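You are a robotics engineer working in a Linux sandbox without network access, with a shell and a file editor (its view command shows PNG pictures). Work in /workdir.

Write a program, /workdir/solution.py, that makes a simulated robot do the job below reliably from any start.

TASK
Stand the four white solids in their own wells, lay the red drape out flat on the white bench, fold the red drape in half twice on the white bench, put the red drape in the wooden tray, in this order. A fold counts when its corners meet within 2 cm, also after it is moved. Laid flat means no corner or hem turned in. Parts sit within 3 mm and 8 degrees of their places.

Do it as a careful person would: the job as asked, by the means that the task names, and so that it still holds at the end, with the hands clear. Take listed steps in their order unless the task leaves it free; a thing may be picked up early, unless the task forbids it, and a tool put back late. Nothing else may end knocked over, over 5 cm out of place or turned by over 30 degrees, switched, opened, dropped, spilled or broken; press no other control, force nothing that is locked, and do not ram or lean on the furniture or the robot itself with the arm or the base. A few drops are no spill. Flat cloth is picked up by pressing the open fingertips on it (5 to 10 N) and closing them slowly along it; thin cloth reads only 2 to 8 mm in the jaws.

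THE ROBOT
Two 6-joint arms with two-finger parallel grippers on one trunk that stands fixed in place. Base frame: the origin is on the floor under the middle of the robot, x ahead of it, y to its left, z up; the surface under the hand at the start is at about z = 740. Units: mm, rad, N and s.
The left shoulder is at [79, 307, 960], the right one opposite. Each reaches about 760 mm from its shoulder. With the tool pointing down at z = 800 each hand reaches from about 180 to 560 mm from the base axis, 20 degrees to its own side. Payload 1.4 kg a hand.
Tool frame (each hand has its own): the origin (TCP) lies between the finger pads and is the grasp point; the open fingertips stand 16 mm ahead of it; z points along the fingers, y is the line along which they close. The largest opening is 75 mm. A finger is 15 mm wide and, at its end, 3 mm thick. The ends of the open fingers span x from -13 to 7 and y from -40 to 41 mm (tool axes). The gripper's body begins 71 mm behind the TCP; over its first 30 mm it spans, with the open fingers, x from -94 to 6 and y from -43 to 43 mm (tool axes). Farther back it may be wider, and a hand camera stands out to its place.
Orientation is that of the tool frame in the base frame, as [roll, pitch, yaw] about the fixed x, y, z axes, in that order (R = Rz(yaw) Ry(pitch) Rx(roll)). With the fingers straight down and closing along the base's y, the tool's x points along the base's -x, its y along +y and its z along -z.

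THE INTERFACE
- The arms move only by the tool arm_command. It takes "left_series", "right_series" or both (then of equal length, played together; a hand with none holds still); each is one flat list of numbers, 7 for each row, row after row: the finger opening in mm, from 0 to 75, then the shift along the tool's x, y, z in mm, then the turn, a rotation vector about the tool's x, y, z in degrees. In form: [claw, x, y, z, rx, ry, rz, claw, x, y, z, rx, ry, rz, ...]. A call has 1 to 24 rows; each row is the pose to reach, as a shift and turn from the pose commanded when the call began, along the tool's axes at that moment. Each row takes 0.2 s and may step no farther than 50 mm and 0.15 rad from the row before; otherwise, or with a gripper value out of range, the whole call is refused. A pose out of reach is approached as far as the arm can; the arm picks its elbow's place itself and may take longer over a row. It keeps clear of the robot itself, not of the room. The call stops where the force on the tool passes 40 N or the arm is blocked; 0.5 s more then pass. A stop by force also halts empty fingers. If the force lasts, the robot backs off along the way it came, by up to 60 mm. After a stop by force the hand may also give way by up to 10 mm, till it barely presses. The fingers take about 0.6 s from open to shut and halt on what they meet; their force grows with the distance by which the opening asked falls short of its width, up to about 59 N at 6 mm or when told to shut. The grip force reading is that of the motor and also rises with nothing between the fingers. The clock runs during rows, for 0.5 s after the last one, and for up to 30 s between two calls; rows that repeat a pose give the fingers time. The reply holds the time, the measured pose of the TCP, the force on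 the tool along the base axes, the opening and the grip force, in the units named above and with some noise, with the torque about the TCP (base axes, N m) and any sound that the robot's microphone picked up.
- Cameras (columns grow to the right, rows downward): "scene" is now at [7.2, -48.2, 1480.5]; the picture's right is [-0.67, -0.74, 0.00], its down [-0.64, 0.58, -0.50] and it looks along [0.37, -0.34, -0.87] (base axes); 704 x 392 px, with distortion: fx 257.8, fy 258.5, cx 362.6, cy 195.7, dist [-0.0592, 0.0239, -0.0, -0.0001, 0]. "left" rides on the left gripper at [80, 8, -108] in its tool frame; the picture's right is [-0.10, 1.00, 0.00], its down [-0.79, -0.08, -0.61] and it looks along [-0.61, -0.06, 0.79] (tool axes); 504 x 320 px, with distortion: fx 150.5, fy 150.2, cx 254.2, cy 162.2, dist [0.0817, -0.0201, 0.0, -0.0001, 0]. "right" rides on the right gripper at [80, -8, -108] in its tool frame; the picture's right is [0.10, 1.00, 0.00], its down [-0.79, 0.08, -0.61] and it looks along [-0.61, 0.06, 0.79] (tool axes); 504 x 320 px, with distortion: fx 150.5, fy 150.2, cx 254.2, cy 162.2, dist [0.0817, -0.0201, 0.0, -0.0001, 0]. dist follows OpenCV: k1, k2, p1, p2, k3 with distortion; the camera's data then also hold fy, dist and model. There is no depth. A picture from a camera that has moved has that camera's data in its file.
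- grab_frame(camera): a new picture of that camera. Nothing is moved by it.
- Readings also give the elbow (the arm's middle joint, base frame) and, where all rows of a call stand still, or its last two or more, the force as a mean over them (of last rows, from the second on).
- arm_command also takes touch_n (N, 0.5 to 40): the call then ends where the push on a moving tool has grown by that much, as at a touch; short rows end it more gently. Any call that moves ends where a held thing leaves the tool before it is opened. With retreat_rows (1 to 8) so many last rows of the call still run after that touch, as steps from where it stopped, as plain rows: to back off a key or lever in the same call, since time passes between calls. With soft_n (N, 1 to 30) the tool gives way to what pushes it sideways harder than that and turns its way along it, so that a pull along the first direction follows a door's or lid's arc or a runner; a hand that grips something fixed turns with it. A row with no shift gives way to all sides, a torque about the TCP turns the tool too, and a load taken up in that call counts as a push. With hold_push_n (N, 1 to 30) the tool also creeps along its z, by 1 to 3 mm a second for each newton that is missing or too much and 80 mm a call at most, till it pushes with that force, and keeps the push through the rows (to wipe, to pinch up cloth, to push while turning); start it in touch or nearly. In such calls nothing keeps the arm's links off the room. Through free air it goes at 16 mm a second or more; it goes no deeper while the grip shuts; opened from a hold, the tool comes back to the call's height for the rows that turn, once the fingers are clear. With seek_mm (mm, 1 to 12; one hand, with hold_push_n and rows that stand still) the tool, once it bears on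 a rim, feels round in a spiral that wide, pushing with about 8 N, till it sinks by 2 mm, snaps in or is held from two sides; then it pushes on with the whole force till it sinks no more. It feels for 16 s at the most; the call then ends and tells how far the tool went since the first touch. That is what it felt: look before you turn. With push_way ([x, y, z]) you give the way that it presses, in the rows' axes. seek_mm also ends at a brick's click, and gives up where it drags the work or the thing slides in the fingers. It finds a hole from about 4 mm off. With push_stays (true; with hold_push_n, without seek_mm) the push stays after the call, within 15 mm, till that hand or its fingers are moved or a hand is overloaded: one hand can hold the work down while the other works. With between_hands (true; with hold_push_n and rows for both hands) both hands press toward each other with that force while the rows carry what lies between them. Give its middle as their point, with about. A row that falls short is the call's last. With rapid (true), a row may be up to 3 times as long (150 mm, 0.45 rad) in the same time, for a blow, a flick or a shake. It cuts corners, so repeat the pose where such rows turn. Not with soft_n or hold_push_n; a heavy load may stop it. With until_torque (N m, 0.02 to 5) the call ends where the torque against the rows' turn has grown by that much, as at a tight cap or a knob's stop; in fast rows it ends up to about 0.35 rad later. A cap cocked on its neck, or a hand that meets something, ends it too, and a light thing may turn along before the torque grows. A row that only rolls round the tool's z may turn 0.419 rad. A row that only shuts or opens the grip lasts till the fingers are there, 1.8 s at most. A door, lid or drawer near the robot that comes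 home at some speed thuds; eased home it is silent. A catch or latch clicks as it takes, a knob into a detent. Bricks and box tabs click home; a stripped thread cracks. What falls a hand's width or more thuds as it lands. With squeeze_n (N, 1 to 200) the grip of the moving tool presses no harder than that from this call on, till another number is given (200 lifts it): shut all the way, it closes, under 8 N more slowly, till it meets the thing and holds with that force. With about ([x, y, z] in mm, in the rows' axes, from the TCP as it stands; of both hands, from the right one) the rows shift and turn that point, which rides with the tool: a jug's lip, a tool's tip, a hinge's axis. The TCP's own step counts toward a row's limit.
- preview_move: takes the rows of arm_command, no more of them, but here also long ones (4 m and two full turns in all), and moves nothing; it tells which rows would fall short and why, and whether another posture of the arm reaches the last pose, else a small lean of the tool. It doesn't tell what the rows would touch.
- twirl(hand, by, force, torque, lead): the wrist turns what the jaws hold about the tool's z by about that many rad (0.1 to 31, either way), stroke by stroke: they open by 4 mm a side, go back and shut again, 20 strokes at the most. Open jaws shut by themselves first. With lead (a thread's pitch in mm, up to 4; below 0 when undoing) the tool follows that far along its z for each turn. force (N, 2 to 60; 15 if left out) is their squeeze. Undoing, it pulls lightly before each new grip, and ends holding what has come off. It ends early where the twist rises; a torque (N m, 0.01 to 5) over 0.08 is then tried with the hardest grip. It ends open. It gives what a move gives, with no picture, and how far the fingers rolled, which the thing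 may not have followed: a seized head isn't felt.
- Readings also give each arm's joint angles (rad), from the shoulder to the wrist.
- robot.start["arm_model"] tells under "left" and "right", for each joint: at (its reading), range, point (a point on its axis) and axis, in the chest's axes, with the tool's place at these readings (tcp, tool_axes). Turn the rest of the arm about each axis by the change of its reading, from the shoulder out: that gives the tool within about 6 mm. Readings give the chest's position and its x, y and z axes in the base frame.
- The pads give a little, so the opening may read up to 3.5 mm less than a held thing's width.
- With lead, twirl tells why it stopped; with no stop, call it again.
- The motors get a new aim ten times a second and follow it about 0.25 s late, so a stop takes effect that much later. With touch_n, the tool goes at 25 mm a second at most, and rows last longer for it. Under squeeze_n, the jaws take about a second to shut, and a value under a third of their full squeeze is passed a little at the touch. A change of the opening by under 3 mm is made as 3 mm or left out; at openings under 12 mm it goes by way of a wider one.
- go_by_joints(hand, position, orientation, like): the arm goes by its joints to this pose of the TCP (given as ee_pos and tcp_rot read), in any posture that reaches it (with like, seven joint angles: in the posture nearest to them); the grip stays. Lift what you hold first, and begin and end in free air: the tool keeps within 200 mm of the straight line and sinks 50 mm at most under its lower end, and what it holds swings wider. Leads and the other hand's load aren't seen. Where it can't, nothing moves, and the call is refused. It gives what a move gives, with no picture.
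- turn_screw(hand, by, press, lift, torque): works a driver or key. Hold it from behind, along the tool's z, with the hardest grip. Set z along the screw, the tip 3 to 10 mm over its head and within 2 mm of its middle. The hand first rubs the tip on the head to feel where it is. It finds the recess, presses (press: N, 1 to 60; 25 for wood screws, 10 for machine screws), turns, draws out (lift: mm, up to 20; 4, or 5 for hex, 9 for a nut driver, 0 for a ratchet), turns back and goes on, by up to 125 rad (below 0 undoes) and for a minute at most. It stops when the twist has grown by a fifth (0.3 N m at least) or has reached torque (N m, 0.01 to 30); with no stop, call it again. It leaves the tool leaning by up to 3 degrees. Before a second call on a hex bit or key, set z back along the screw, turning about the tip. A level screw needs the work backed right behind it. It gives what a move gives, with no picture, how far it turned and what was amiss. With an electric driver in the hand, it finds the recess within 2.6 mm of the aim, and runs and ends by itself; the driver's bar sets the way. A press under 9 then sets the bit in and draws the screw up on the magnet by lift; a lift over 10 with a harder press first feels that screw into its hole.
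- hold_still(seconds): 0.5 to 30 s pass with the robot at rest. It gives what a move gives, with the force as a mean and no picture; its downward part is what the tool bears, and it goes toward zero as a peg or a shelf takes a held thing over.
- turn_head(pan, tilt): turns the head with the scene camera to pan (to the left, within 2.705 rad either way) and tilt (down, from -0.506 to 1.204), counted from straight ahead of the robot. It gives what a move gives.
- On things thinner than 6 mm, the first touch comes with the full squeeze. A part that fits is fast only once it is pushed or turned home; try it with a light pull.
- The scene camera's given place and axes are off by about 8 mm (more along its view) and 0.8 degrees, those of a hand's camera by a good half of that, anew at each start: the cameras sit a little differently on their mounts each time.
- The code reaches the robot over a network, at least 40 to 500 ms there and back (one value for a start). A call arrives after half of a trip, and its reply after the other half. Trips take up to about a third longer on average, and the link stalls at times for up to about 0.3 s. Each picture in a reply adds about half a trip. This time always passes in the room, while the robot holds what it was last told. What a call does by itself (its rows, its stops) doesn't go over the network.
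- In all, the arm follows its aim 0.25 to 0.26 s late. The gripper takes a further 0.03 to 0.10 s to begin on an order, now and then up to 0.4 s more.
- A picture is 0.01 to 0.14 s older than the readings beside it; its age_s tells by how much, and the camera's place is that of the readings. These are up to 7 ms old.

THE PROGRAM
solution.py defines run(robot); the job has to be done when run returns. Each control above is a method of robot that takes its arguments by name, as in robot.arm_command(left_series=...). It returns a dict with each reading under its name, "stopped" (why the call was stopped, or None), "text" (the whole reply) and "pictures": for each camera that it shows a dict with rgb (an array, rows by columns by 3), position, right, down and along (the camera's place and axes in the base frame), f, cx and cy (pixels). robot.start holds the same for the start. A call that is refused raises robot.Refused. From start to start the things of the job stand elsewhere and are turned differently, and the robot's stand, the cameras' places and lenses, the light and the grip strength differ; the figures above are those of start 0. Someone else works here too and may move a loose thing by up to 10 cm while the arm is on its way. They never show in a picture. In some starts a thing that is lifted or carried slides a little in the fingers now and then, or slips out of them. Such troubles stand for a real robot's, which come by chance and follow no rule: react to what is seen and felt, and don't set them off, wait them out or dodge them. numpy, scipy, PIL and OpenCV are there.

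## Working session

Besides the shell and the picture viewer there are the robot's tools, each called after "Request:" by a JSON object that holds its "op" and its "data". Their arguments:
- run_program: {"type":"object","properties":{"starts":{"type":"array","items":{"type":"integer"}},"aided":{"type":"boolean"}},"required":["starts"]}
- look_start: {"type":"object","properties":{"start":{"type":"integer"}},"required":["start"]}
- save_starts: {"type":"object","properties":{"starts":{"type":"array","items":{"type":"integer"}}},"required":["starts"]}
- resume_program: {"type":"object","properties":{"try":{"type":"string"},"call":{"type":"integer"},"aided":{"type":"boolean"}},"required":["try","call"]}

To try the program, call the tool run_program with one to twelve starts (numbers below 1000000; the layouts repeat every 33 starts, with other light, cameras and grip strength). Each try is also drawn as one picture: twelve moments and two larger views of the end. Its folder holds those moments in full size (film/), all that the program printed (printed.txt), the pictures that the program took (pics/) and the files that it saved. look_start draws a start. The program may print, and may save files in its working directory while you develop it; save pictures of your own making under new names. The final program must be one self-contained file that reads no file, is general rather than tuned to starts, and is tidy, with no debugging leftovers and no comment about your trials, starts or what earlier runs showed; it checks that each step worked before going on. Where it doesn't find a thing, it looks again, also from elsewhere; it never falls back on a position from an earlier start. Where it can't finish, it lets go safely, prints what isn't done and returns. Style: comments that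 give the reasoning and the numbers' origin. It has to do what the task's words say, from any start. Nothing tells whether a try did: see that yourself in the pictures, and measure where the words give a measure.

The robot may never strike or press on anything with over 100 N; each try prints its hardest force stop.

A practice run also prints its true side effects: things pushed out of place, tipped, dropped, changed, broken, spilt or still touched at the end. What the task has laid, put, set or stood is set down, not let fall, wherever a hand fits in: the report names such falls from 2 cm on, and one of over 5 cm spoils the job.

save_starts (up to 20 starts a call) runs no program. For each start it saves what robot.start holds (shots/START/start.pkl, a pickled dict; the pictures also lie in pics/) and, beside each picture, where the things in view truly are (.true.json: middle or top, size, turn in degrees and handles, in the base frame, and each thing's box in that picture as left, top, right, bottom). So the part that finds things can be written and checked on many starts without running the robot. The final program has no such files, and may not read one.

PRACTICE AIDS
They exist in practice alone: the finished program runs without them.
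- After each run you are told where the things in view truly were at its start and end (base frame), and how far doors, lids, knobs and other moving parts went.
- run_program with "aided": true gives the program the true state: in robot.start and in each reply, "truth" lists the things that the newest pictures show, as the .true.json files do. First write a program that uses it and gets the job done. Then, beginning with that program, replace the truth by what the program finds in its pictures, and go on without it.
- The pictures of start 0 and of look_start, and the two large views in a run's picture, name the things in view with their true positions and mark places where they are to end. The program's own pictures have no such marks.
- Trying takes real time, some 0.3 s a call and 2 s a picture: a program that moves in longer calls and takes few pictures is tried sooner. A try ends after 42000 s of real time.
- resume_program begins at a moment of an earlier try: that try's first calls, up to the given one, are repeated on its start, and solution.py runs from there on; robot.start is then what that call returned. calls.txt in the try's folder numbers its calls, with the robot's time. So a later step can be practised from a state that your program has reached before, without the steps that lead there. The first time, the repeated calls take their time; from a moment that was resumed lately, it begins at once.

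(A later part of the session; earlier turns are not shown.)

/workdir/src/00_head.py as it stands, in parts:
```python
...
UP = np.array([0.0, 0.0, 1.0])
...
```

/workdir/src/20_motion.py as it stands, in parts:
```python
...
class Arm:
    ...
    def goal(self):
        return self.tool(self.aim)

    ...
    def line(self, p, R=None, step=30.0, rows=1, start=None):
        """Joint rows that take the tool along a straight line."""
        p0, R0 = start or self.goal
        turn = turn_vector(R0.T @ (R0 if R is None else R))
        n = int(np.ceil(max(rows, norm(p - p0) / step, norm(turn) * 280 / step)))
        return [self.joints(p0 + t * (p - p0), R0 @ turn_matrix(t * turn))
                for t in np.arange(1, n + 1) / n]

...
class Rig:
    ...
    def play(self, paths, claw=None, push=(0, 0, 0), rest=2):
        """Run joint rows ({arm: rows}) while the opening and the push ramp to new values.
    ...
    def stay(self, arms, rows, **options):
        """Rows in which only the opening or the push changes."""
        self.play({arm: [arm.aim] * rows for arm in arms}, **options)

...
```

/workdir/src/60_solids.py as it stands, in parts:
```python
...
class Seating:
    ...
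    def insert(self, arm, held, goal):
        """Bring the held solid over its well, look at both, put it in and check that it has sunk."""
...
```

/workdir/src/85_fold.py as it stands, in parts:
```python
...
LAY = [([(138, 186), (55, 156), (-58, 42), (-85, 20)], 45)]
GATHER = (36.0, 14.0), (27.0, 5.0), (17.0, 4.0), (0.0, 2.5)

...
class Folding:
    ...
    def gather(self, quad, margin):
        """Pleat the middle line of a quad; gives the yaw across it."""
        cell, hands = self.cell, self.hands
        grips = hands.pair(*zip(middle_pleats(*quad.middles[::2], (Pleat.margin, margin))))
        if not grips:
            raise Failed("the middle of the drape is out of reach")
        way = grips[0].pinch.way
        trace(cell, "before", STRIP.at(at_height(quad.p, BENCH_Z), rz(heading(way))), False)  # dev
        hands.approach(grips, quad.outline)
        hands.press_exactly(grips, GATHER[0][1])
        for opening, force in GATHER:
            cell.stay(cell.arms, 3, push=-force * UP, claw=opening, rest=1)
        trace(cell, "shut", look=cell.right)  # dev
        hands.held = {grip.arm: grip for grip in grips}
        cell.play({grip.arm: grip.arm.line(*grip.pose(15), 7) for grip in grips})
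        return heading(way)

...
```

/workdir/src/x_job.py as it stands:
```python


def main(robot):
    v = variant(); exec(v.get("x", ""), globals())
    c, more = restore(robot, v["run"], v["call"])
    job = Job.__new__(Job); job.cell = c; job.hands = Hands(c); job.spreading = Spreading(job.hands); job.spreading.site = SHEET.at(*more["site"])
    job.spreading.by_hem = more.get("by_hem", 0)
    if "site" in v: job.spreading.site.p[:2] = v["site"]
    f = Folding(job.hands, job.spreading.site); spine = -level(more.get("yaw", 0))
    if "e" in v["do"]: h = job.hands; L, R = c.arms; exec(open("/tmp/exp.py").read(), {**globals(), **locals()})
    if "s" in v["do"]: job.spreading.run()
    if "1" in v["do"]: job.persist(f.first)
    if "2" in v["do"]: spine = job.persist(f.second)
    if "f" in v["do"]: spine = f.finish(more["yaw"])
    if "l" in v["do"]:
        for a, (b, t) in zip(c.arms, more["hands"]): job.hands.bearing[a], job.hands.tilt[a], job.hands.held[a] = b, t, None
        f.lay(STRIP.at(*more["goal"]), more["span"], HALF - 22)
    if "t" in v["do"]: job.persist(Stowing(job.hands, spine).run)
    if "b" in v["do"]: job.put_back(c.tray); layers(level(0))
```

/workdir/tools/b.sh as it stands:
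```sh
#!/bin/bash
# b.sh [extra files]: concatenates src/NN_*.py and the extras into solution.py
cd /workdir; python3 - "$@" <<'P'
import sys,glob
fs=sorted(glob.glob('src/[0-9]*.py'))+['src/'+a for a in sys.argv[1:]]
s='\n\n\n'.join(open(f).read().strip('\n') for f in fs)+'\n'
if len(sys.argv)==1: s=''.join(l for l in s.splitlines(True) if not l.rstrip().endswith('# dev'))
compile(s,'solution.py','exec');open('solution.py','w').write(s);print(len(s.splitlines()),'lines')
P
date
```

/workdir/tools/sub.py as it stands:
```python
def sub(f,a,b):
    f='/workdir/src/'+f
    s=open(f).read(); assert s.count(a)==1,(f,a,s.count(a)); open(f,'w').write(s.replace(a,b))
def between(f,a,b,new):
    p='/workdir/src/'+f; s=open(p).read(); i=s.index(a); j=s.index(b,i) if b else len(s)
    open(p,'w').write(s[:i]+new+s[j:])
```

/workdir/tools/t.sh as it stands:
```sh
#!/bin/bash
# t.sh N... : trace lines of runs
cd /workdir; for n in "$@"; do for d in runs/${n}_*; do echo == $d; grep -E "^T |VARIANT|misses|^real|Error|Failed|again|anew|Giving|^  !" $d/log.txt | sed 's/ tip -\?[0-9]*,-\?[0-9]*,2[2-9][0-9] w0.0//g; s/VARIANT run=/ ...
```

```bash
cd /workdir && cat src/70_see_drape.py src/80_spread.py
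```

```text
# ---------------------------------------------------------- seeing the drape

CLOTH_Z = BENCH_Z + 1.5
OUTLINE_STEP = 2.0
ZOOM = 3  # outlines are traced in a picture enlarged so many times


def cloth_mask(view):
    """The drape in the enlarged picture, cut where its colour is half blended with the ground's."""
    # This mix of the colours is near zero for white, grey, wood and blue alike.
    redness = view.colour @ np.float32([1, -2, 1])
    core = cv2.morphologyEx(np.uint8(view.red & (redness > 0.05)), cv2.MORPH_OPEN, disc(1))
    share = redness / np.maximum(cv2.dilate(cv2.blur(redness, (3, 3)), disc(2)), 0.05)
    share = np.maximum(share * cv2.dilate(core, disc(2)), cv2.erode(core, disc(1)))
    return np.uint8(cv2.resize(share, None, fx=ZOOM, fy=ZOOM, interpolation=cv2.INTER_LINEAR) > 0.5)


def fit_line(points):
    """A point on the best line, its direction from the first point on, and the scatter about it."""
    middle = points.mean(0)
    _, spread, axes = np.linalg.svd(points - middle, full_matrices=False)
    return middle, axes[0] * np.sign(axes[0] @ (points[-1] - points[0])), spread[1] / len(points) ** 0.5


def crossing(one, other):
    """Where two fitted lines meet."""
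    return one[0] + one[1] * np.linalg.lstsq(np.array([one[1], -other[1]]).T, other[0] - one[0], rcond=None)[0][0]


class Tip:
    """A place where an outline juts out, with the two edges that lead away from it."""

    def __init__(self, outline, index):
        self.index = index
        runs = [outline.run(index, way * DRAPE) for way in (1, -1)]
        # The picture's blur rounds off the first few millimetres.
        lines = [fit_line(run[3:22]) for run in runs]
        _, self.hems, scatters = zip(*lines)
        self.angle = np.arccos(np.clip(np.dot(*self.hems), -1, 1))
        self.bluntness = norm(crossing(*lines) - runs[0][0])
        self.p = crossing(*lines) if self.bluntness < 7 else runs[0][0]
        self.scatter = max(scatters)
        self.lengths = [self.smooth_length(run) for run in runs]
        inside = self.p + np.mgrid[8:41:4, 8:41:4].reshape(2, -1).T @ np.array(self.hems)
        self.roughness = np.log(sample(outline.view.grey, outline.view.project(inside)) + 0.02).std()
        doubts = [(self.angle - np.pi / 2) / 0.2, self.bluntness / 10, self.scatter / 1.0, self.roughness / 0.1,
                  60 / sum(self.lengths)]
        self.cornerness = 1 / (1 + np.square(doubts).sum() ** 2)

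    @staticmethod
    def smooth_length(run):
        """How far an edge goes on without a kink."""
        ways = unit(run[10:] - run[3:-7])
        kinks = np.append((ways[7:] * ways[:-7]).sum(1) < np.cos(0.4), True)
        return (kinks.argmax() + 12) * OUTLINE_STEP


class Outline:
    """The drape's outline in a view, as points on the bench, anticlockwise."""

    def __init__(self, view):
        self.view = view
        contours = cv2.findContours(cloth_mask(view), cv2.RETR_EXTERNAL, cv2.CHAIN_APPROX_NONE)[0]
        contour = max(contours, key=cv2.contourArea, default=())
        if len(contour) < 60 * ZOOM:
            raise Failed("the drape is not to be seen")
        points = view.on_plane((contour[:, 0] + 0.5) / ZOOM - 0.5, CLOTH_Z)
        points = np.clip(np.mean([np.roll(points, k, 0) for k in range(-2, 3)], 0), -1200, 1200)
        area = cv2.contourArea(np.float32(points[:, :2]), oriented=True)
        points, self.area = points[::1 if area > 0 else -1], abs(area)
        way = np.cumsum(norm(points - np.roll(points, 1, 0)))
        stops = np.arange(0, way[-1], OUTLINE_STEP)
        self.points = np.array([np.interp(stops, way, k, period=way[-1]) for k in points.T]).T

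    def run(self, index, length):
        """The points from index on for so many mm, clockwise if that is below zero."""
        steps = np.sign(length) * np.arange(abs(length) / OUTLINE_STEP)
        return self.points[(index + steps.astype(int)) % len(self.points)]

    def tips(self):
        ahead, behind = (unit(np.roll(self.points, k, 0) - self.points) for k in (-9, 9))
        turn = np.arctan2(np.cross(ahead, behind)[:, 2], -(ahead * behind).sum(1))
        sharpest = turn >= np.max([np.roll(turn, k) for k in range(-9, 10)], 0)
        seen = sample(cv2.erode(self.view.open, disc(2)), self.view.project(self.points)) > 0
        return [Tip(self, i) for i in np.flatnonzero(sharpest & seen & (turn > 0.45))]

    def end(self, way):
        """The tip that lies farthest that way."""
        return Tip(self, (self.points @ way).argmax())

    def lack(self, place):
        """How far a place lies outside the outline."""
        return -cv2.pointPolygonTest(np.float32(self.points[:, :2]), tuple(place[:2]), True)

    def agreement(self, view, place):
        """How well another view agrees on the cloth round a place: its overlap over the union."""
        spots = at_height(place, CLOTH_Z) + np.mgrid[-90:91:6, -90:91:6, 0:1].reshape(3, -1).T
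        (was_red, was_bare), (is_red, is_bare) = (sample(np.dstack([v.red & v.open, v.bench]), v.project(spots)).T
                                                  for v in (self.view, view))
        overlap = (was_red & is_red).sum() + 1
        return overlap / (overlap + (was_red & is_bare | was_bare & is_red).sum())

    def bare(self, frame):
        """The points that have the bench beside them, not a hand, and the outward normals there, in a frame."""
        out = np.cross(unit(np.roll(self.points, -4, 0) - np.roll(self.points, 4, 0)), UP)
        bare = sample(self.view.bench, self.view.project(self.points + 10 * out)) > 0
        return (self.points[bare] - frame.p) @ frame.R, out[bare] @ frame.R

    def find_end(self, guess, width):
        """The frame in the middle of a straight end of the drape, x pointing away from the cloth.

        Hands may hide the corners, so it is fitted to the end's edge and to the side edges next to it.
        """
        frame = guess
        for reach in (75, 25, 10):
            (x, y, _), (ahead, aside, _) = (table.T for table in self.bare(frame))
            on_end = (ahead > 0.85) & (abs(x) < reach) & (abs(y) < width / 2 + reach)
            if on_end.sum() < width / 4 / OUTLINE_STEP:
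                raise Failed("the end of the drape does not lie where it should")
            slope, shift = siegelslopes(x[on_end], y[on_end])
            near = abs(x - shift - slope * y + 50) < 40
            offsets = [(y + slope * (x - shift - slope * y) - side * width / 2)[near & (side * aside > 0.85)]
                       for side in (1, -1)]
            offsets = [np.median(o[abs(o) < reach]) for o in offsets if (abs(o) < reach).sum() > 5]
            if not offsets:
                raise Failed("the sides of the drape are hidden")
            middle = np.mean(offsets)
            frame = frame.at(frame.place(np.array([shift + slope * middle, middle, 0])), frame.R @ rz(-np.arctan(slope)))
        return frame


class Quad:
    """Four corners fitted to an outline, anticlockwise from the far left one as seen along yaw."""

    def __init__(self, outline, yaw):
        self.outline = outline
        box = cv2.boxPoints(cv2.minAreaRect(np.float32(outline.points[:, :2])))
        ways = sorted(box - box.mean(0), key=lambda way: (heading(way) - yaw) % (2 * np.pi))
        # Each corner is the point that lies farthest out between the box's two sides there.
        ends = [(outline.points[:, :2] @ (unit(way - ways[i - 1]) + unit(way - ways[i - 3]))).argmax()
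                for i, way in enumerate(ways)]
        runs = [outline.run(a, max(30, (b - a) % len(outline.points)) * OUTLINE_STEP)
                for a, b in zip(ends, np.roll(ends, -1))]
        # The sides' ends are left out, so that a corner that is turned in is found where it belongs.
        self.corners = np.array([crossing(*(fit_line(run[len(run) // 9:len(run) * 2 // 5])
                                            for run in (runs[i - 1][::-1], runs[i]))) for i in range(4)])
        sides = np.roll(self.corners, -1, 0) - self.corners
        self.p, self.lengths, self.out = self.corners.mean(0), norm(sides), np.cross(unit(sides), UP)
        self.middles = self.corners + sides / 2
        self.blunt = np.array([outline.lack(corner) for corner in self.corners])
        self.waves = np.array([abs((run[len(run) // 9:-len(run) // 9] - corner) @ out).max()
                               for run, corner, out in zip(runs, self.corners, self.out)])
        print("   quad", self.p[:2], "len", self.lengths, "blunt", self.blunt, "waves", self.waves, "area %.3f" % (outline.area / DRAPE ** 2))  # dev
# ------------------------------------------------------- spreading the drape

ROUNDS = 45  # of laying and stroking together
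BLUNT = 10.0  # blur alone rounds a corner off by up to so much
CORNER = 0.3
HANG = DRAPE - 28          # how much of the drape hangs from a pinched edge
PLEATED_HANG = DRAPE - 64  # and from a pleated hem


def near_hem(sheet):
    """The left and the right end of the side of a prism that faces the robot."""
    return sheet.place(sheet.corners[1:3])


def is_whole(quad):
    """The cloth is springy, so whatever is turned in takes 20 mm or more from the outline."""
    return quad.outline.area > 0.945 * DRAPE ** 2 and quad.lengths.min() > DRAPE - 22 and quad.blunt.max() < BLUNT


def is_flat(quad):
    return is_whole(quad) and quad.waves.max() < 14 and abs(quad.out[0] @ quad.out[1] + quad.out[2] @ quad.out[3]) < 0.15


def is_hem(quad, side):
    return abs(quad.lengths[side] - DRAPE) < 45 and quad.waves[side] < 25


class Spreading:
    """The second step: from a heap to a flat square.

    Two tips of the outline are lifted, pulled apart and drawn over the bench, till a whole
    hem trails out. Then the drape is lifted by that hem and laid again.
    """

    def __init__(self, hands):
        self.cell, self.hands, self.site = hands.cell, hands, None
        self.by_hem = 0      # how often on end it has been laid by a hem
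        self.last_held = []  # where the hands let go
        self.missed = []     # where they have got no hold since then
        self.stroked = []    # and the corners over which they have stroked

    def run(self):
        cell, hands = self.cell, self.hands
        for _ in range(ROUNDS):
            view, site = cell.glance(), self.site
            self.site = clear_site(cell, site)
            quad = Quad(Outline(view if self.site is site else cell.glance()), self.site.yaw)
            drape("spread"); keep(cell, site=(self.site.p, self.site.R), by_hem=self.by_hem); show(quad.outline.view, [], "spread", [quad.outline.points])  # dev
            try:
                if self.smooth(quad):
                    continue
                if is_flat(quad):
                    return
                grips, turn, by_hem = self.choose(quad)
                self.missed += [grip.pinch.inner for grip in grips]
                self.take(grips, quad.outline)
                self.stroked, self.by_hem = [], by_hem * (self.by_hem + 1)
                self.lay(turn, by_hem) if len(grips) == 2 else self.trail(*grips)
                self.missed = []
            except Failed as trouble:
                print(f"Taking the drape anew: {trouble}.")
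                hands.give_up(self.site)
        raise Failed("the drape would not lie flat")

    def smooth(self, quad):
        """Stroke along the near or the far hem over a corner that is turned in; tells whether that was done.

        A stroke off the line of the threads would pull the square askew.
        """
        for side, corner in ((1, 1), (1, 2), (3, 3), (3, 0))[:4 if quad.outline.area > 0.88 * DRAPE ** 2 else 2]:
            blunt, way = max(quad.blunt[corner], BLUNT), unit(quad.corners[corner] - quad.middles[side])
            if (is_hem(quad, side) and corner not in self.stroked and blunt < 45
                    and (blunt > BLUNT or quad.lengths[side] < DRAPE - 14)):
                self.stroked.append(corner)
                p = quad.corners[corner] - (6 + 0.6 * blunt) * quad.out[side]
                if self.hands.stroke(quad.outline, p - (45 + 1.5 * blunt) * way, p + 10 * way):
                    return True
        return False

    def promise(self, tip):
        """A factor that makes a tip the less worth trying, the more often it has been tried in vain."""
        return 0.3 ** sum(norm(tip.p - p) < 60 for p in self.missed)

    def pairs(self, outline):
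        """Pairs of tips, anticlockwise, by how likely they are to be the ends of one hem."""
        pairs = []
        for a, b in itertools.permutations(outline.tips(), 2):
            span, way = norm(b.p - a.p), unit(b.p - a.p)
            edge = outline.run(a.index, (b.index - a.index) % len(outline.points) * OUTLINE_STEP)
            bulge = np.cross(edge - a.p, way)[:, 2]
            straight = 1 / (1 + (bulge.max() / 20) ** 2 + (bulge.min() / 40) ** 2)
            merit = (a.cornerness + 0.2) * (b.cornerness + 0.2) * straight * min(span / DRAPE, 2 - span / DRAPE) ** 2
            # The same grips would only give the same shape again.
            if self.last_held and cdist([a.p, b.p], self.last_held).min(1).max() < 70:
                merit *= 0.1 + 0.5 * a.cornerness * b.cornerness
            merit *= self.promise(a) * self.promise(b)
            if span > 170 and len(edge) < 0.55 * len(outline.points):
                pairs.append((merit * self.cell.chance.uniform(0.7, 1), a, b))
        return sorted(pairs, key=first, reverse=True)

    def turn(self, left, right):
        """The turn that lines two places up with the site."""
        return wrap(self.site.yaw + np.pi / 2 - heading(left - right))

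    def tip_grips(self, left, right, across):
        return self.hands.pair(*((corner_pleats if CORNER < tip.cornerness else tip_pinches)(tip.p, tip.hems, across)
                                 for tip in (left, right)))

    def choose(self, quad):
        """The grips for the next lay, the turn that lines them up with the site, and whether they hold a hem."""
        for grips, turn, by_hem in self.choices(quad):
            if grips and abs(turn) < 1.9:
                return grips, turn, by_hem
        raise Failed("no part of the drape is within reach")

    def choices(self, quad):
        hands, outline, pairs = self.hands, quad.outline, self.pairs(quad.outline)[:12]
        if outline.area < 0.38 * DRAPE ** 2 and len(self.missed) < 4 and not self.last_held:
            # A gathered square keeps its hems round the outside, so the heap's front is about one hem.
            back, leftward = self.cell.bench.R.T[:2]
            a, b = outline.end(leftward - back), outline.end(-leftward - 0.2 * back)
            a.cornerness, b.cornerness = 1.0, 0.0
            yield self.tip_grips(a, b, back), self.turn(a.p, b.p), False
        if self.by_hem < 1 + 2 * is_whole(quad):
            for _, a, b in pairs:
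                if abs(norm(b.p - a.p) - DRAPE) < 25 and min(a.cornerness, b.cornerness) * self.promise(a) > 0.02:
                    yield hands.hem_pair((a.p, b.p), near_hem(self.site)), self.turn(a.p, b.p), True
        if is_hem(quad, 1) and outline.area > 0.6 * DRAPE ** 2 and len(self.missed) < 6:
            # Turning the drape over brings up what is tucked under; it is held clear of its corners for that.
            ends = outline.points[cdist(quad.corners[1:3] - 100 * quad.out[1], outline.points).argmin(1)]
            yield hands.pair(*zip(middle_pleats(*ends))), self.turn(*ends), False
        best = 0.0, None, 0.0
        for merit, a, b in pairs:
            across = np.cross(UP, unit(b.p - a.p))
            for left, right in ((a, b), (b, a)):
                turn = self.turn(left.p, right.p)
                grips = merit > best[0] and abs(turn) < 1.9 and self.tip_grips(left, right, across)
                if grips:
                    # Fingers that close along the lifted edge curl the hems beside it.
                    share = np.prod([0.3 + 0.7 * (grip.pinch.way @ across) ** 4 for grip in grips])
                    print("  pair %.3f %.2f" % (merit, share), [(t.p[:2].round().tolist(), round(float(t.cornerness), 2), is_corner(t.p)) for t in (left, right)])  # dev
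                    best = max(best, (merit * share * (1 - 0.15 * turn ** 2), grips, turn), key=first)
        yield *best[1:], False
        for tip in sorted(outline.tips(), reverse=True,
                          key=lambda tip: self.promise(tip) * (tip.cornerness + self.cell.chance.uniform(0, 0.5))):
            yield hands.grips(self.cell.nearest_arm(tip.p), tip_pinches(tip.p, tip.hems, np.zeros(3)))[:1], 0.0, False

    def take(self, grips, outline):
        """Pinch; a hand that gets nothing tries again farther in, as a raised tip looks farther out than it is."""
        hands = self.hands
        hands.approach(grips, outline)
        hands.pinch(grips)
        for grip in grips:
            if grip.arm.width < EMPTY:
                deeper = type(grip.pinch)(grip.pinch.inner + 15 * grip.pinch.way, grip.pinch.way)
                hands.pinch([Grip(grip.arm, deeper, grip.yaw, grip.lean)])
                if grip.arm.width < EMPTY:
                    raise Moved("the fingers got no cloth")

    def lay(self, turn, pleated):
        """Lift the drape clear, pull it taut and draw it over the bench.

        A pleated hem is drawn toward the robot, so that it lands with the same face up. Anything
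        else is drawn away, so that the free corners come to lie near, where they are easy to pleat.
        """
        cell, hands, site = self.cell, self.hands, self.site
        hang, span = PLEATED_HANG if pleated else HANG, norm(fingertips(cell.left.pose) - fingertips(cell.right.pose))
        hands.raise_both(120, rest=0)
        hands.carry(hands.abreast(site, span, (40 if pleated else -40, hang + 45)), rz(turn), step=35)
        span = hands.stretch(560)
        hands.carry(hands.abreast(site, span, (200 if pleated else -190, hang + 22)), rest=6)
        if pleated:
            hands.set_down(near_hem(site), (hang - 47, hang - 20))
        else:
            hands.carry(hands.abreast(site, min(span, DRAPE), (-130, hang - 20), (115, 45), (130, 25)), step=28)
            hands.release(site.R[:, 0])
        self.last_held = [at_height(fingertips(arm.goal), BENCH_Z) for arm in cell.arms]

    def trail(self, grip):
        """With one hand, string the drape out across the site, where both hands get at it."""
        side, self.last_held = -SIDE[grip.arm.hand], []
        way = self.site.place(np.array([[0, -60 * side, HANG], [0, 170 * side, 20]]))
        self.hands.carry({grip.arm: [fingertips(grip.arm.goal) + 200 * UP, *way]}, step=20)
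        self.hands.release(side * self.site.R[:, 1])
```

```bash
cd /workdir
cp /tmp/exp.py old/exp115.py; tools/t.sh 111 112 113 114 116 117 | grep -v misses; sed -n 1,311p src/20_motion.py | grep -nE "def |^class |^[A-Z_]+ =" 
```

```text
== runs/111_start5
"107_start5",call=226,do="f"
T before x 201,196,-194,-194 y -96,-97,-100,-97 z 1,1,2,1 top 10 
T shut x 179,149,-176,-176 y -100,-106,-93,-90 z 2,1,2,1 top 24 tip 1,84,2 w1.9 tip 4,-70,2 w2.8 
T hang x 155,147,143,144 y -110,-114,-97,-98 z 20,50,19,20 top 219 tip 159,77,200 w1.9 tip 151,-80,205 w2.8 WORST 35
T folded x 97,74,73,95 y -106,-111,-106,-95 z 4,1,1,1 top 28 WORST 26
real 221
== runs/112_start5
"107_start5",call=226,do="f"
T before x 201,196,-194,-194 y -96,-98,-100,-97 z 1,1,2,1 top 10 
T shut x 169,163,-163,-164 y -108,-108,-106,-103 z 1,1,2,1 top 22 tip 1,83,1 w1.6 tip -3,-70,2 w2.2 
T hang x 158,155,136,137 y -107,-109,-116,-115 z 22,41,39,39 top 216 tip 158,78,198 w1.6 tip 150,-81,205 w2.2 WORST 29
T folded x 100,93,71,83 y -104,-101,-106,-100 z 1,2,1,1 top 30 WORST 29
real 177
== runs/113_start5
"107_start5",call=226,do="f"
T before x 201,196,-194,-194 y -96,-97,-100,-97 z 1,1,2,1 top 10 
T shut x 179,172,-178,-178 y -99,-100,-93,-90 z 1,1,2,1 top 23 tip 1,83,1 w1.6 tip 4,-70,2 w7.1 
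T hang x 167,159,142,143 y -107,-117,-90,-93 z 20,49,16,15 top 217 tip 158,77,198 w1.6 tip 150,-79,202 w2.8 WORST 45
T folded x 95,74,80,95 y -104,-109,-95,-90 z 3,1,1,1 top 31 WORST 27
real 147
== runs/114_start5
"107_start5",call=226,do="f",x="LAY=[([(138,186)],3),([(96,171)],7),([(55,156)],7),([(17,118)],8),([(-20,80)],8),([(-58,42)],8),([(-85,20)],4)]"
T before x 201,196,-194,-194 y -96,-97,-100,-97 z 1,1,2,1 top 10 
T shut x 173,169,-157,-171 y -107,-106,-110,-98 z 1,2,2,1 top 25 tip 1,83,1 w3.4 tip 1,-69,2 w2.2 
T hang x 149,150,136,137 y -110,-105,-116,-98 z 17,27,33,14 top 214 tip 159,80,197 w2.8 tip 148,-81,199 w2.2 WORST 26
T lay x 143,144,112,142 y -105,-99,-107,-95 z 1,1,8,1 top 197 tip 145,77,180 w2.8 tip 135,-78,175 w2.2 WORST 34
T lay x 136,142,97,134 y -113,-107,-119,-98 z 2,1,6,1 top 187 tip 102,75,170 w2.8 tip 98,-81,172 w2.2 WORST 47
T lay x 117,124,81,118 y -108,-103,-115,-94 z 1,1,1,1 top 174 tip 58,75,158 w2.8 tip 53,-80,151 w2.2 WORST 44
T lay x 117,123,81,116 y -109,-104,-116,-94 z 1,1,1,1 top 135 tip 16,77,120 w2.8 tip 15,-81,116 w2.2 WORST 44
T lay x 114,119,78,113 y -110,-105,-116,-95 z 1,1,1,1 top 98 tip -25,79,83 w2.8 tip -23,-80,77 w2.2 WORST 42
T lay x 101,103,70,101 y -111,-105,-117,-97 z 1,1,1,1 top 62 tip -65,75,48 w2.8 tip -64,-79,39 w2.2 WORST 36
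T lay x 92,90,62,90 y -109,-104,-115,-95 z 1,2,1,1 top 39 tip -93,75,27 w2.8 tip -84,-81,19 w2.2 WORST 35
T folded x 92,90,62,90 y -109,-104,-115,-95 z 1,2,1,1 top 19 WORST 35
real 190
== runs/116_start5
"114_start5",call=253,do="l",x="LAY=[([(138,192),(40,168),(-130,42),(-160,20)],45)]"
T folded x 16,12,-21,16 y -108,-104,-124,-98 z 1,2,1,1 top 33 WORST 44
real 174
== runs/117_start5
"114_start5",call=253,do="l",x="LAY=[([(138,192),(60,180),(0,152),(-75,60),(-100,20)],45)]"
T folded x 70,68,34,68 y -111,-106,-123,-100 z 1,2,1,1 top 31 WORST 40
real 46
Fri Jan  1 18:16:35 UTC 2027
5:STIFFNESS = np.array([80.0, 80.0, 80.0, 10.0, 10.0, 10.0])
6:DEAD_BAND = np.radians([0.3, 1.45, 1.0, 0.8, 0.65, 0.55])
8:GEAR_PLAY = np.radians([0.14, 0.08, 0.04, 0.04, 0.07, 0.08])
9:JITTER = np.radians(0.15)  # the scatter of where a joint comes to rest
11:ARMS_APART = 25.0  # each arm may trail its command by some 10 mm
12:DETOURS = sorted(itertools.product(range(0, 121, 20), range(-60, 121, 20)), key=lambda d: np.hypot(*d))
13:LIFT = 95.0  # how far a hand comes straight down and goes straight up
14:CLEAR_Z = BENCH_Z + 115  # a hand above this passes over everything on the bench
17:def spread_over(knots, count, way=None):
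23:class Arm:
26:    def __init__(self, hand, reading):
35:    def forget_aim(self):
41:    def set_error(self, error):
50:    def tool(self, q):
55:    def joints(self, p, R):
58:    def update(self, reading):
65:    def q(self):
69:    def pose(self):
73:    def goal(self):
76:    def leeways(self, p, R):
89:    def leeway(self, p, R):
92:    def line(self, p, R=None, step=30.0, rows=1, start=None):
100:    def swing(self, p, R, floor=CLEAR_Z, step=40.0):
102:        def cleared(q):
121:    def order(self, q, push):
134:    def make_up(self):
144:def in_short_rows(tracks):
157:class Rig:
160:    def __init__(self, robot):
165:    def note(self, reply):
170:    def wait(self, seconds):
173:    def play(self, paths, claw=None, push=(0, 0, 0), rest=2):
191:    def follow(self, tracks):
224:    def resync(self, arm):
235:    def move(self, arm, p, R=None, step=30.0, **options):
238:    def stay(self, arms, rows, **options):
242:    def settle(self, arms, within=2.5, tries=3):
252:    def travel(self, arm, p, R, floor=CLEAR_Z, **options):
255:    def travel_all(self, poses, floor=CLEAR_Z, **options):
257:        def gaps(rows):
276:    def let_go(self, arms, claw):
286:    def back_off(self, arms):
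296:    def park(self, arms, tries=4):
```

```bash
cd /workdir && python3 - <<'P'
import sys; sys.path.insert(0,'tools')
from sub import *
f='src/85_fold.py'
sub(f,'GATHER = (36.0, 14.0), (27.0, 5.0), (17.0, 4.0), (0.0, 2.5)','GATHER = (36.0, 13.0), (20.0, 5.0)')
sub(f,'''            cell.stay(cell.arms, 3, push=-force * UP, claw=opening, rest=1)
''','''            cell.stay(cell.arms, 3, push=-force * UP, claw=opening, rest=1)
        cell.play({arm: arm.line(arm.goal[0] + 1.5 * UP, rows=2) for arm in cell.arms})
        cell.stay(cell.arms, 2, claw=0.0)
''')
P
tools/b.sh x_dev.py x_job.py; cat > /tmp/variants <<'E'
run="114_start5",call=253,do="l",x="LAY=[([(138,186),(55,156),(-58,42),(-85,20)],45),([(-125,20)],0),([(-165,20)],0)]"
run="107_start5",call=226,do="f",x="LAY=[([(138,186)],3),([(96,171)],7),([(55,156)],7),([(-58,42)],23),([(-85,20)],5),([(-125,20)],0),([(-165,20)],0)]"
E
sed -n 121,156p src/20_motion.py; sed -n 173,250p src/20_motion.py
```

```text
3076 lines
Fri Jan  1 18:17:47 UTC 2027
    def order(self, q, push):
        """The pose to command so that the joints come to q and the tool exerts push."""
        self.drag = np.clip(self.drag + (q - self.aim) / 0.002, -1, 1)
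        self.aim, self.push = q, push
        points, _, p, _ = chain(self.hand, q)
        band = DEAD_BAND.copy()
        # The shoulder's friction grows with its load, so with the wrist's reach.
        band[1] *= 0.55 + 0.45 * norm((points[3] - points[1])[:2]) / 380
        spring = jacobian(self.hand, q)[:3].T @ push / 1000 / STIFFNESS
        told = q - self.offset + self.drag * (band + GEAR_PLAY) + spring + self.trim
        told[2] = max(told[2], ELBOW_STRAIGHT + 0.1)
        return forward(self.hand, np.clip(told, Q_LOW + 0.04, Q_HIGH - 0.04))

    def make_up(self):
        """Add to the command what each joint still lacks, where that is more than its jitter."""
        lack = self.aim - self.q
        matters = abs(lack) > JITTER + GEAR_PLAY
        # A joint that has gone too far must cross its dead band again, and then tends to jump.
        back = matters & (lack * self.drag < 0)
        self.trim += matters * lack - back * np.sign(lack) * 2 * JITTER
        self.drag = np.where(matters, np.sign(lack), self.drag)


def in_short_rows(tracks):
    """The same tracks, with rows put in wherever a step is longer than arm_command takes."""
    rows = {arm: [arm.told] for arm in tracks}
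    for poses in zip(*tracks.values()):
        steps = [(p - old[-1][0], turn_vector(old[-1][1].T @ R), claw)
                 for (p, R, claw), old in zip(poses, rows.values())]
        parts = int(max(max(norm(shift) / ROW_MM, norm(turn) / ROW_RAD) for shift, turn, _ in steps)) + 1
        for (shift, turn, claw), old in zip(steps, rows.values()):
            p, R = old[-1][:2]
            old += [(p + t * shift, R @ turn_matrix(t * turn), claw) for t in np.arange(1, parts + 1) / parts]
    return {arm: old[1:] for arm, old in rows.items()}


    def play(self, paths, claw=None, push=(0, 0, 0), rest=2):
        """Run joint rows ({arm: rows}) while the opening and the push ramp to new values.

        The wrists need two rows of rest to catch up.
        """
        n = max(len(path) for path in paths.values())
        tracks = {arm: [] for arm in paths}
        for arm, path in paths.items():
            claw0, push0 = arm.claw, arm.push
            claw1 = claw0 if claw is None else claw[arm] if isinstance(claw, dict) else claw
            for t, q in zip(np.arange(1, n + 1) / n, spread_over([arm.aim, *path], n)):
                pose = arm.order(q, push0 + t * (np.asarray(push) - push0))
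                opening = claw0 + t * (claw1 - claw0)
                # To narrow openings the fingers go by way of a wider one, which would ruck the cloth up.
                tracks[arm].append((*pose, opening * (opening > 13)))
            tracks[arm] += tracks[arm][-1:] * rest
        self.follow(tracks)

    def follow(self, tracks):
        """Command poses ({arm: [(place, turn, opening)]}), call after call.

        A joint that sticks in its dead band can stop a call as blocked, and a change in a pinched
        fold as a lost load. These are worth going on after, as is a joint that grazes its end.
        """
        stops = 0
        while any(tracks.values()):
            tracks = in_short_rows(tracks)
            done = min(CALL_ROWS, *map(len, tracks.values()))
            series = {}
            for arm, track in tracks.items():
                p0, R0 = arm.told
                series[arm.hand + "_series"] = [
                    float(x) for p, R, claw in track[:done]
                    for x in (np.clip(claw, 0, OPEN), *(R0.T @ (p - p0)), *np.degrees(turn_vector(R0.T @ R)))]
            self.note(self.robot.arm_command(**series))
            short = re.search(".*out of reach.*", self.reply["text"])
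            trouble = self.reply["stopped"] or (short and short[0])
            if trouble:
                print("  !", trouble[:150], [a.width for a in tracks])  # dev
                row = re.search(r"row (\d+)", trouble)
                done, stops = min(done, int(row[1])) if row else done, stops + 1 + ("outside" in trouble)
            for arm, track in tracks.items():
                arm.told, arm.claw = track[done - 1][:2], track[done - 1][2]
                if trouble:
                    self.resync(arm)
            if trouble and (stops > 3 or not re.search("blocked|left the|at its end|this posture", trouble)):
                for arm in tracks:
                    arm.forget_aim()
                raise Stopped(trouble)
            tracks = {arm: track[done - bool(trouble and not short):] for arm, track in tracks.items()}

    def resync(self, arm):
        """Make the commanded pose known again by commanding the present one in the base frame."""
        p, R = arm.told = arm.read
        try:
            self.note(self.robot.go_by_joints(
                hand=arm.hand, position=p.tolist(),
                orientation=Rotation.from_matrix(R).as_euler("xyz").tolist(),
                like=list(self.reply[arm.hand + "_joint angles"])))
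        except self.robot.Refused as refusal:
            print("The commanded pose is taken from the reading:", refusal)

    def move(self, arm, p, R=None, step=30.0, **options):
        self.play({arm: arm.line(p, R, step)}, **options)

    def stay(self, arms, rows, **options):
        """Rows in which only the opening or the push changes."""
        self.play({arm: [arm.aim] * rows for arm in arms}, **options)

    def settle(self, arms, within=2.5, tries=3):
        """Correct the command till the tools read within so many mm of their goals."""
        for _ in range(tries):
            off = [arm for arm in arms if norm(arm.pose[0] - arm.goal[0]) > within]
            if not off:
                return
            for arm in off:
                arm.make_up()
            self.stay(off, 2, rest=0)Traceback (most recent call last):
  File "<stdin>", line 4, in <module>
  File "/workdir/tools/sub.py", line 3, in sub
    s=open(f).read(); assert s.count(a)==1,(f,a,s.count(a)); open(f,'w').write(s.replace(a,b))
      ~~~~^^^
FileNotFoundError: [Errno 2] No such file or directory: '/workdir/src/src/85_fold.py'
```

Request:
{"op": "resume_program", "data": {"try": "114_start5", "call": 253, "aided": true}}

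```text
start 5: the program ran to its end; ended at 502 s after 10 calls; force stops 0; side effects: drape tray was pushed out of place; picture: runs/118_start5/film.png
truly, at the start (base frame, mm): wooden holder middle [525.0, 409.0, 752.0], turned 157.0 degrees; white cube middle [226.0, 429.0, 770.0], turned -84.0 degrees; white cylinder middle [306.0, 437.0, 783.0], turned -84.0 degrees; white six-sided prism middle [318.0, 531.0, 779.0], turned -72.0 degrees; white ball middle [217.0, 512.0, 774.0], turned -84.0 degrees; red drape middle [380.0, 161.0, 762.0], its own corners [[400.0, 188.0, 740.0], [295.0, 250.0, 741.0], [379.0, 95.0, 741.0], [499.0, 101.0, 743.0]], 23% lying open; white bench top [496.0, 140.0, 740.0], turned 90.0 degrees; drape tray top [319.0, -105.0, 745.0], turned -96.0 degrees; wooden tray middle [319.0, -105.0, 754.0], turned -96.0 degrees; parts board middle [261.0, 475.0, 747.0], turned -84.0 degrees
truly, at the end (base frame, mm): wooden holder middle [525.0, 409.0, 752.0], turned 157.0 degrees; white cube middle [226.0, 429.0, 770.0], turned -84.0 degrees; white cylinder middle [306.0, 437.0, 783.0], turned -84.0 degrees; white six-sided prism middle [318.0, 531.0, 779.0], turned -72.0 degrees; white ball middle [217.0, 512.0, 774.0], turned -84.0 degrees; red drape middle [364.0, 11.0, 744.0], its own corners [[501.0, -3.0, 741.0], [494.0, -5.0, 742.0], [481.0, -33.0, 741.0], [492.0, 4.0, 741.0]], 27% lying open; white bench top [496.0, 140.0, 740.0], turned 90.0 degrees; drape tray top [320.0, -306.0, 745.0], turned -95.0 degrees; parts board middle [261.0, 475.0, 747.0], turned -84.0 degrees
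```

Request:
{"op": "resume_program", "data": {"try": "107_start5", "call": 226, "aided": true}}

```text
start 5: the program ran to its end; ended at 507 s after 45 calls; force stops 0; side effects: drape tray was pushed out of place; picture: runs/119_start5/film.png
truly, at the start (base frame, mm): wooden holder middle [525.0, 409.0, 752.0], turned 157.0 degrees; white cube middle [226.0, 429.0, 770.0], turned -84.0 degrees; white cylinder middle [306.0, 437.0, 783.0], turned -84.0 degrees; white six-sided prism middle [318.0, 531.0, 779.0], turned -72.0 degrees; white ball middle [217.0, 512.0, 774.0], turned -84.0 degrees; red drape middle [380.0, 161.0, 762.0], its own corners [[400.0, 188.0, 740.0], [295.0, 250.0, 741.0], [379.0, 95.0, 741.0], [499.0, 101.0, 743.0]], 23% lying open; white bench top [496.0, 140.0, 740.0], turned 90.0 degrees; drape tray top [319.0, -105.0, 745.0], turned -96.0 degrees; wooden tray middle [319.0, -105.0, 754.0], turned -96.0 degrees; parts board middle [261.0, 475.0, 747.0], turned -84.0 degrees
truly, at the end (base frame, mm): wooden holder middle [525.0, 409.0, 752.0], turned 157.0 degrees; white cube middle [226.0, 429.0, 770.0], turned -84.0 degrees; white cylinder middle [306.0, 437.0, 783.0], turned -84.0 degrees; white six-sided prism middle [318.0, 531.0, 779.0], turned -72.0 degrees; white ball middle [217.0, 512.0, 774.0], turned -84.0 degrees; red drape middle [351.0, 15.0, 744.0], its own corners [[488.0, 3.0, 741.0], [478.0, 0.0, 743.0], [477.0, -7.0, 741.0], [484.0, 1.0, 741.0]], 26% lying open; white bench top [496.0, 140.0, 740.0], turned 90.0 degrees; drape tray top [320.0, -306.0, 745.0], turned -95.0 degrees; parts board middle [261.0, 475.0, 747.0], turned -84.0 degrees
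```

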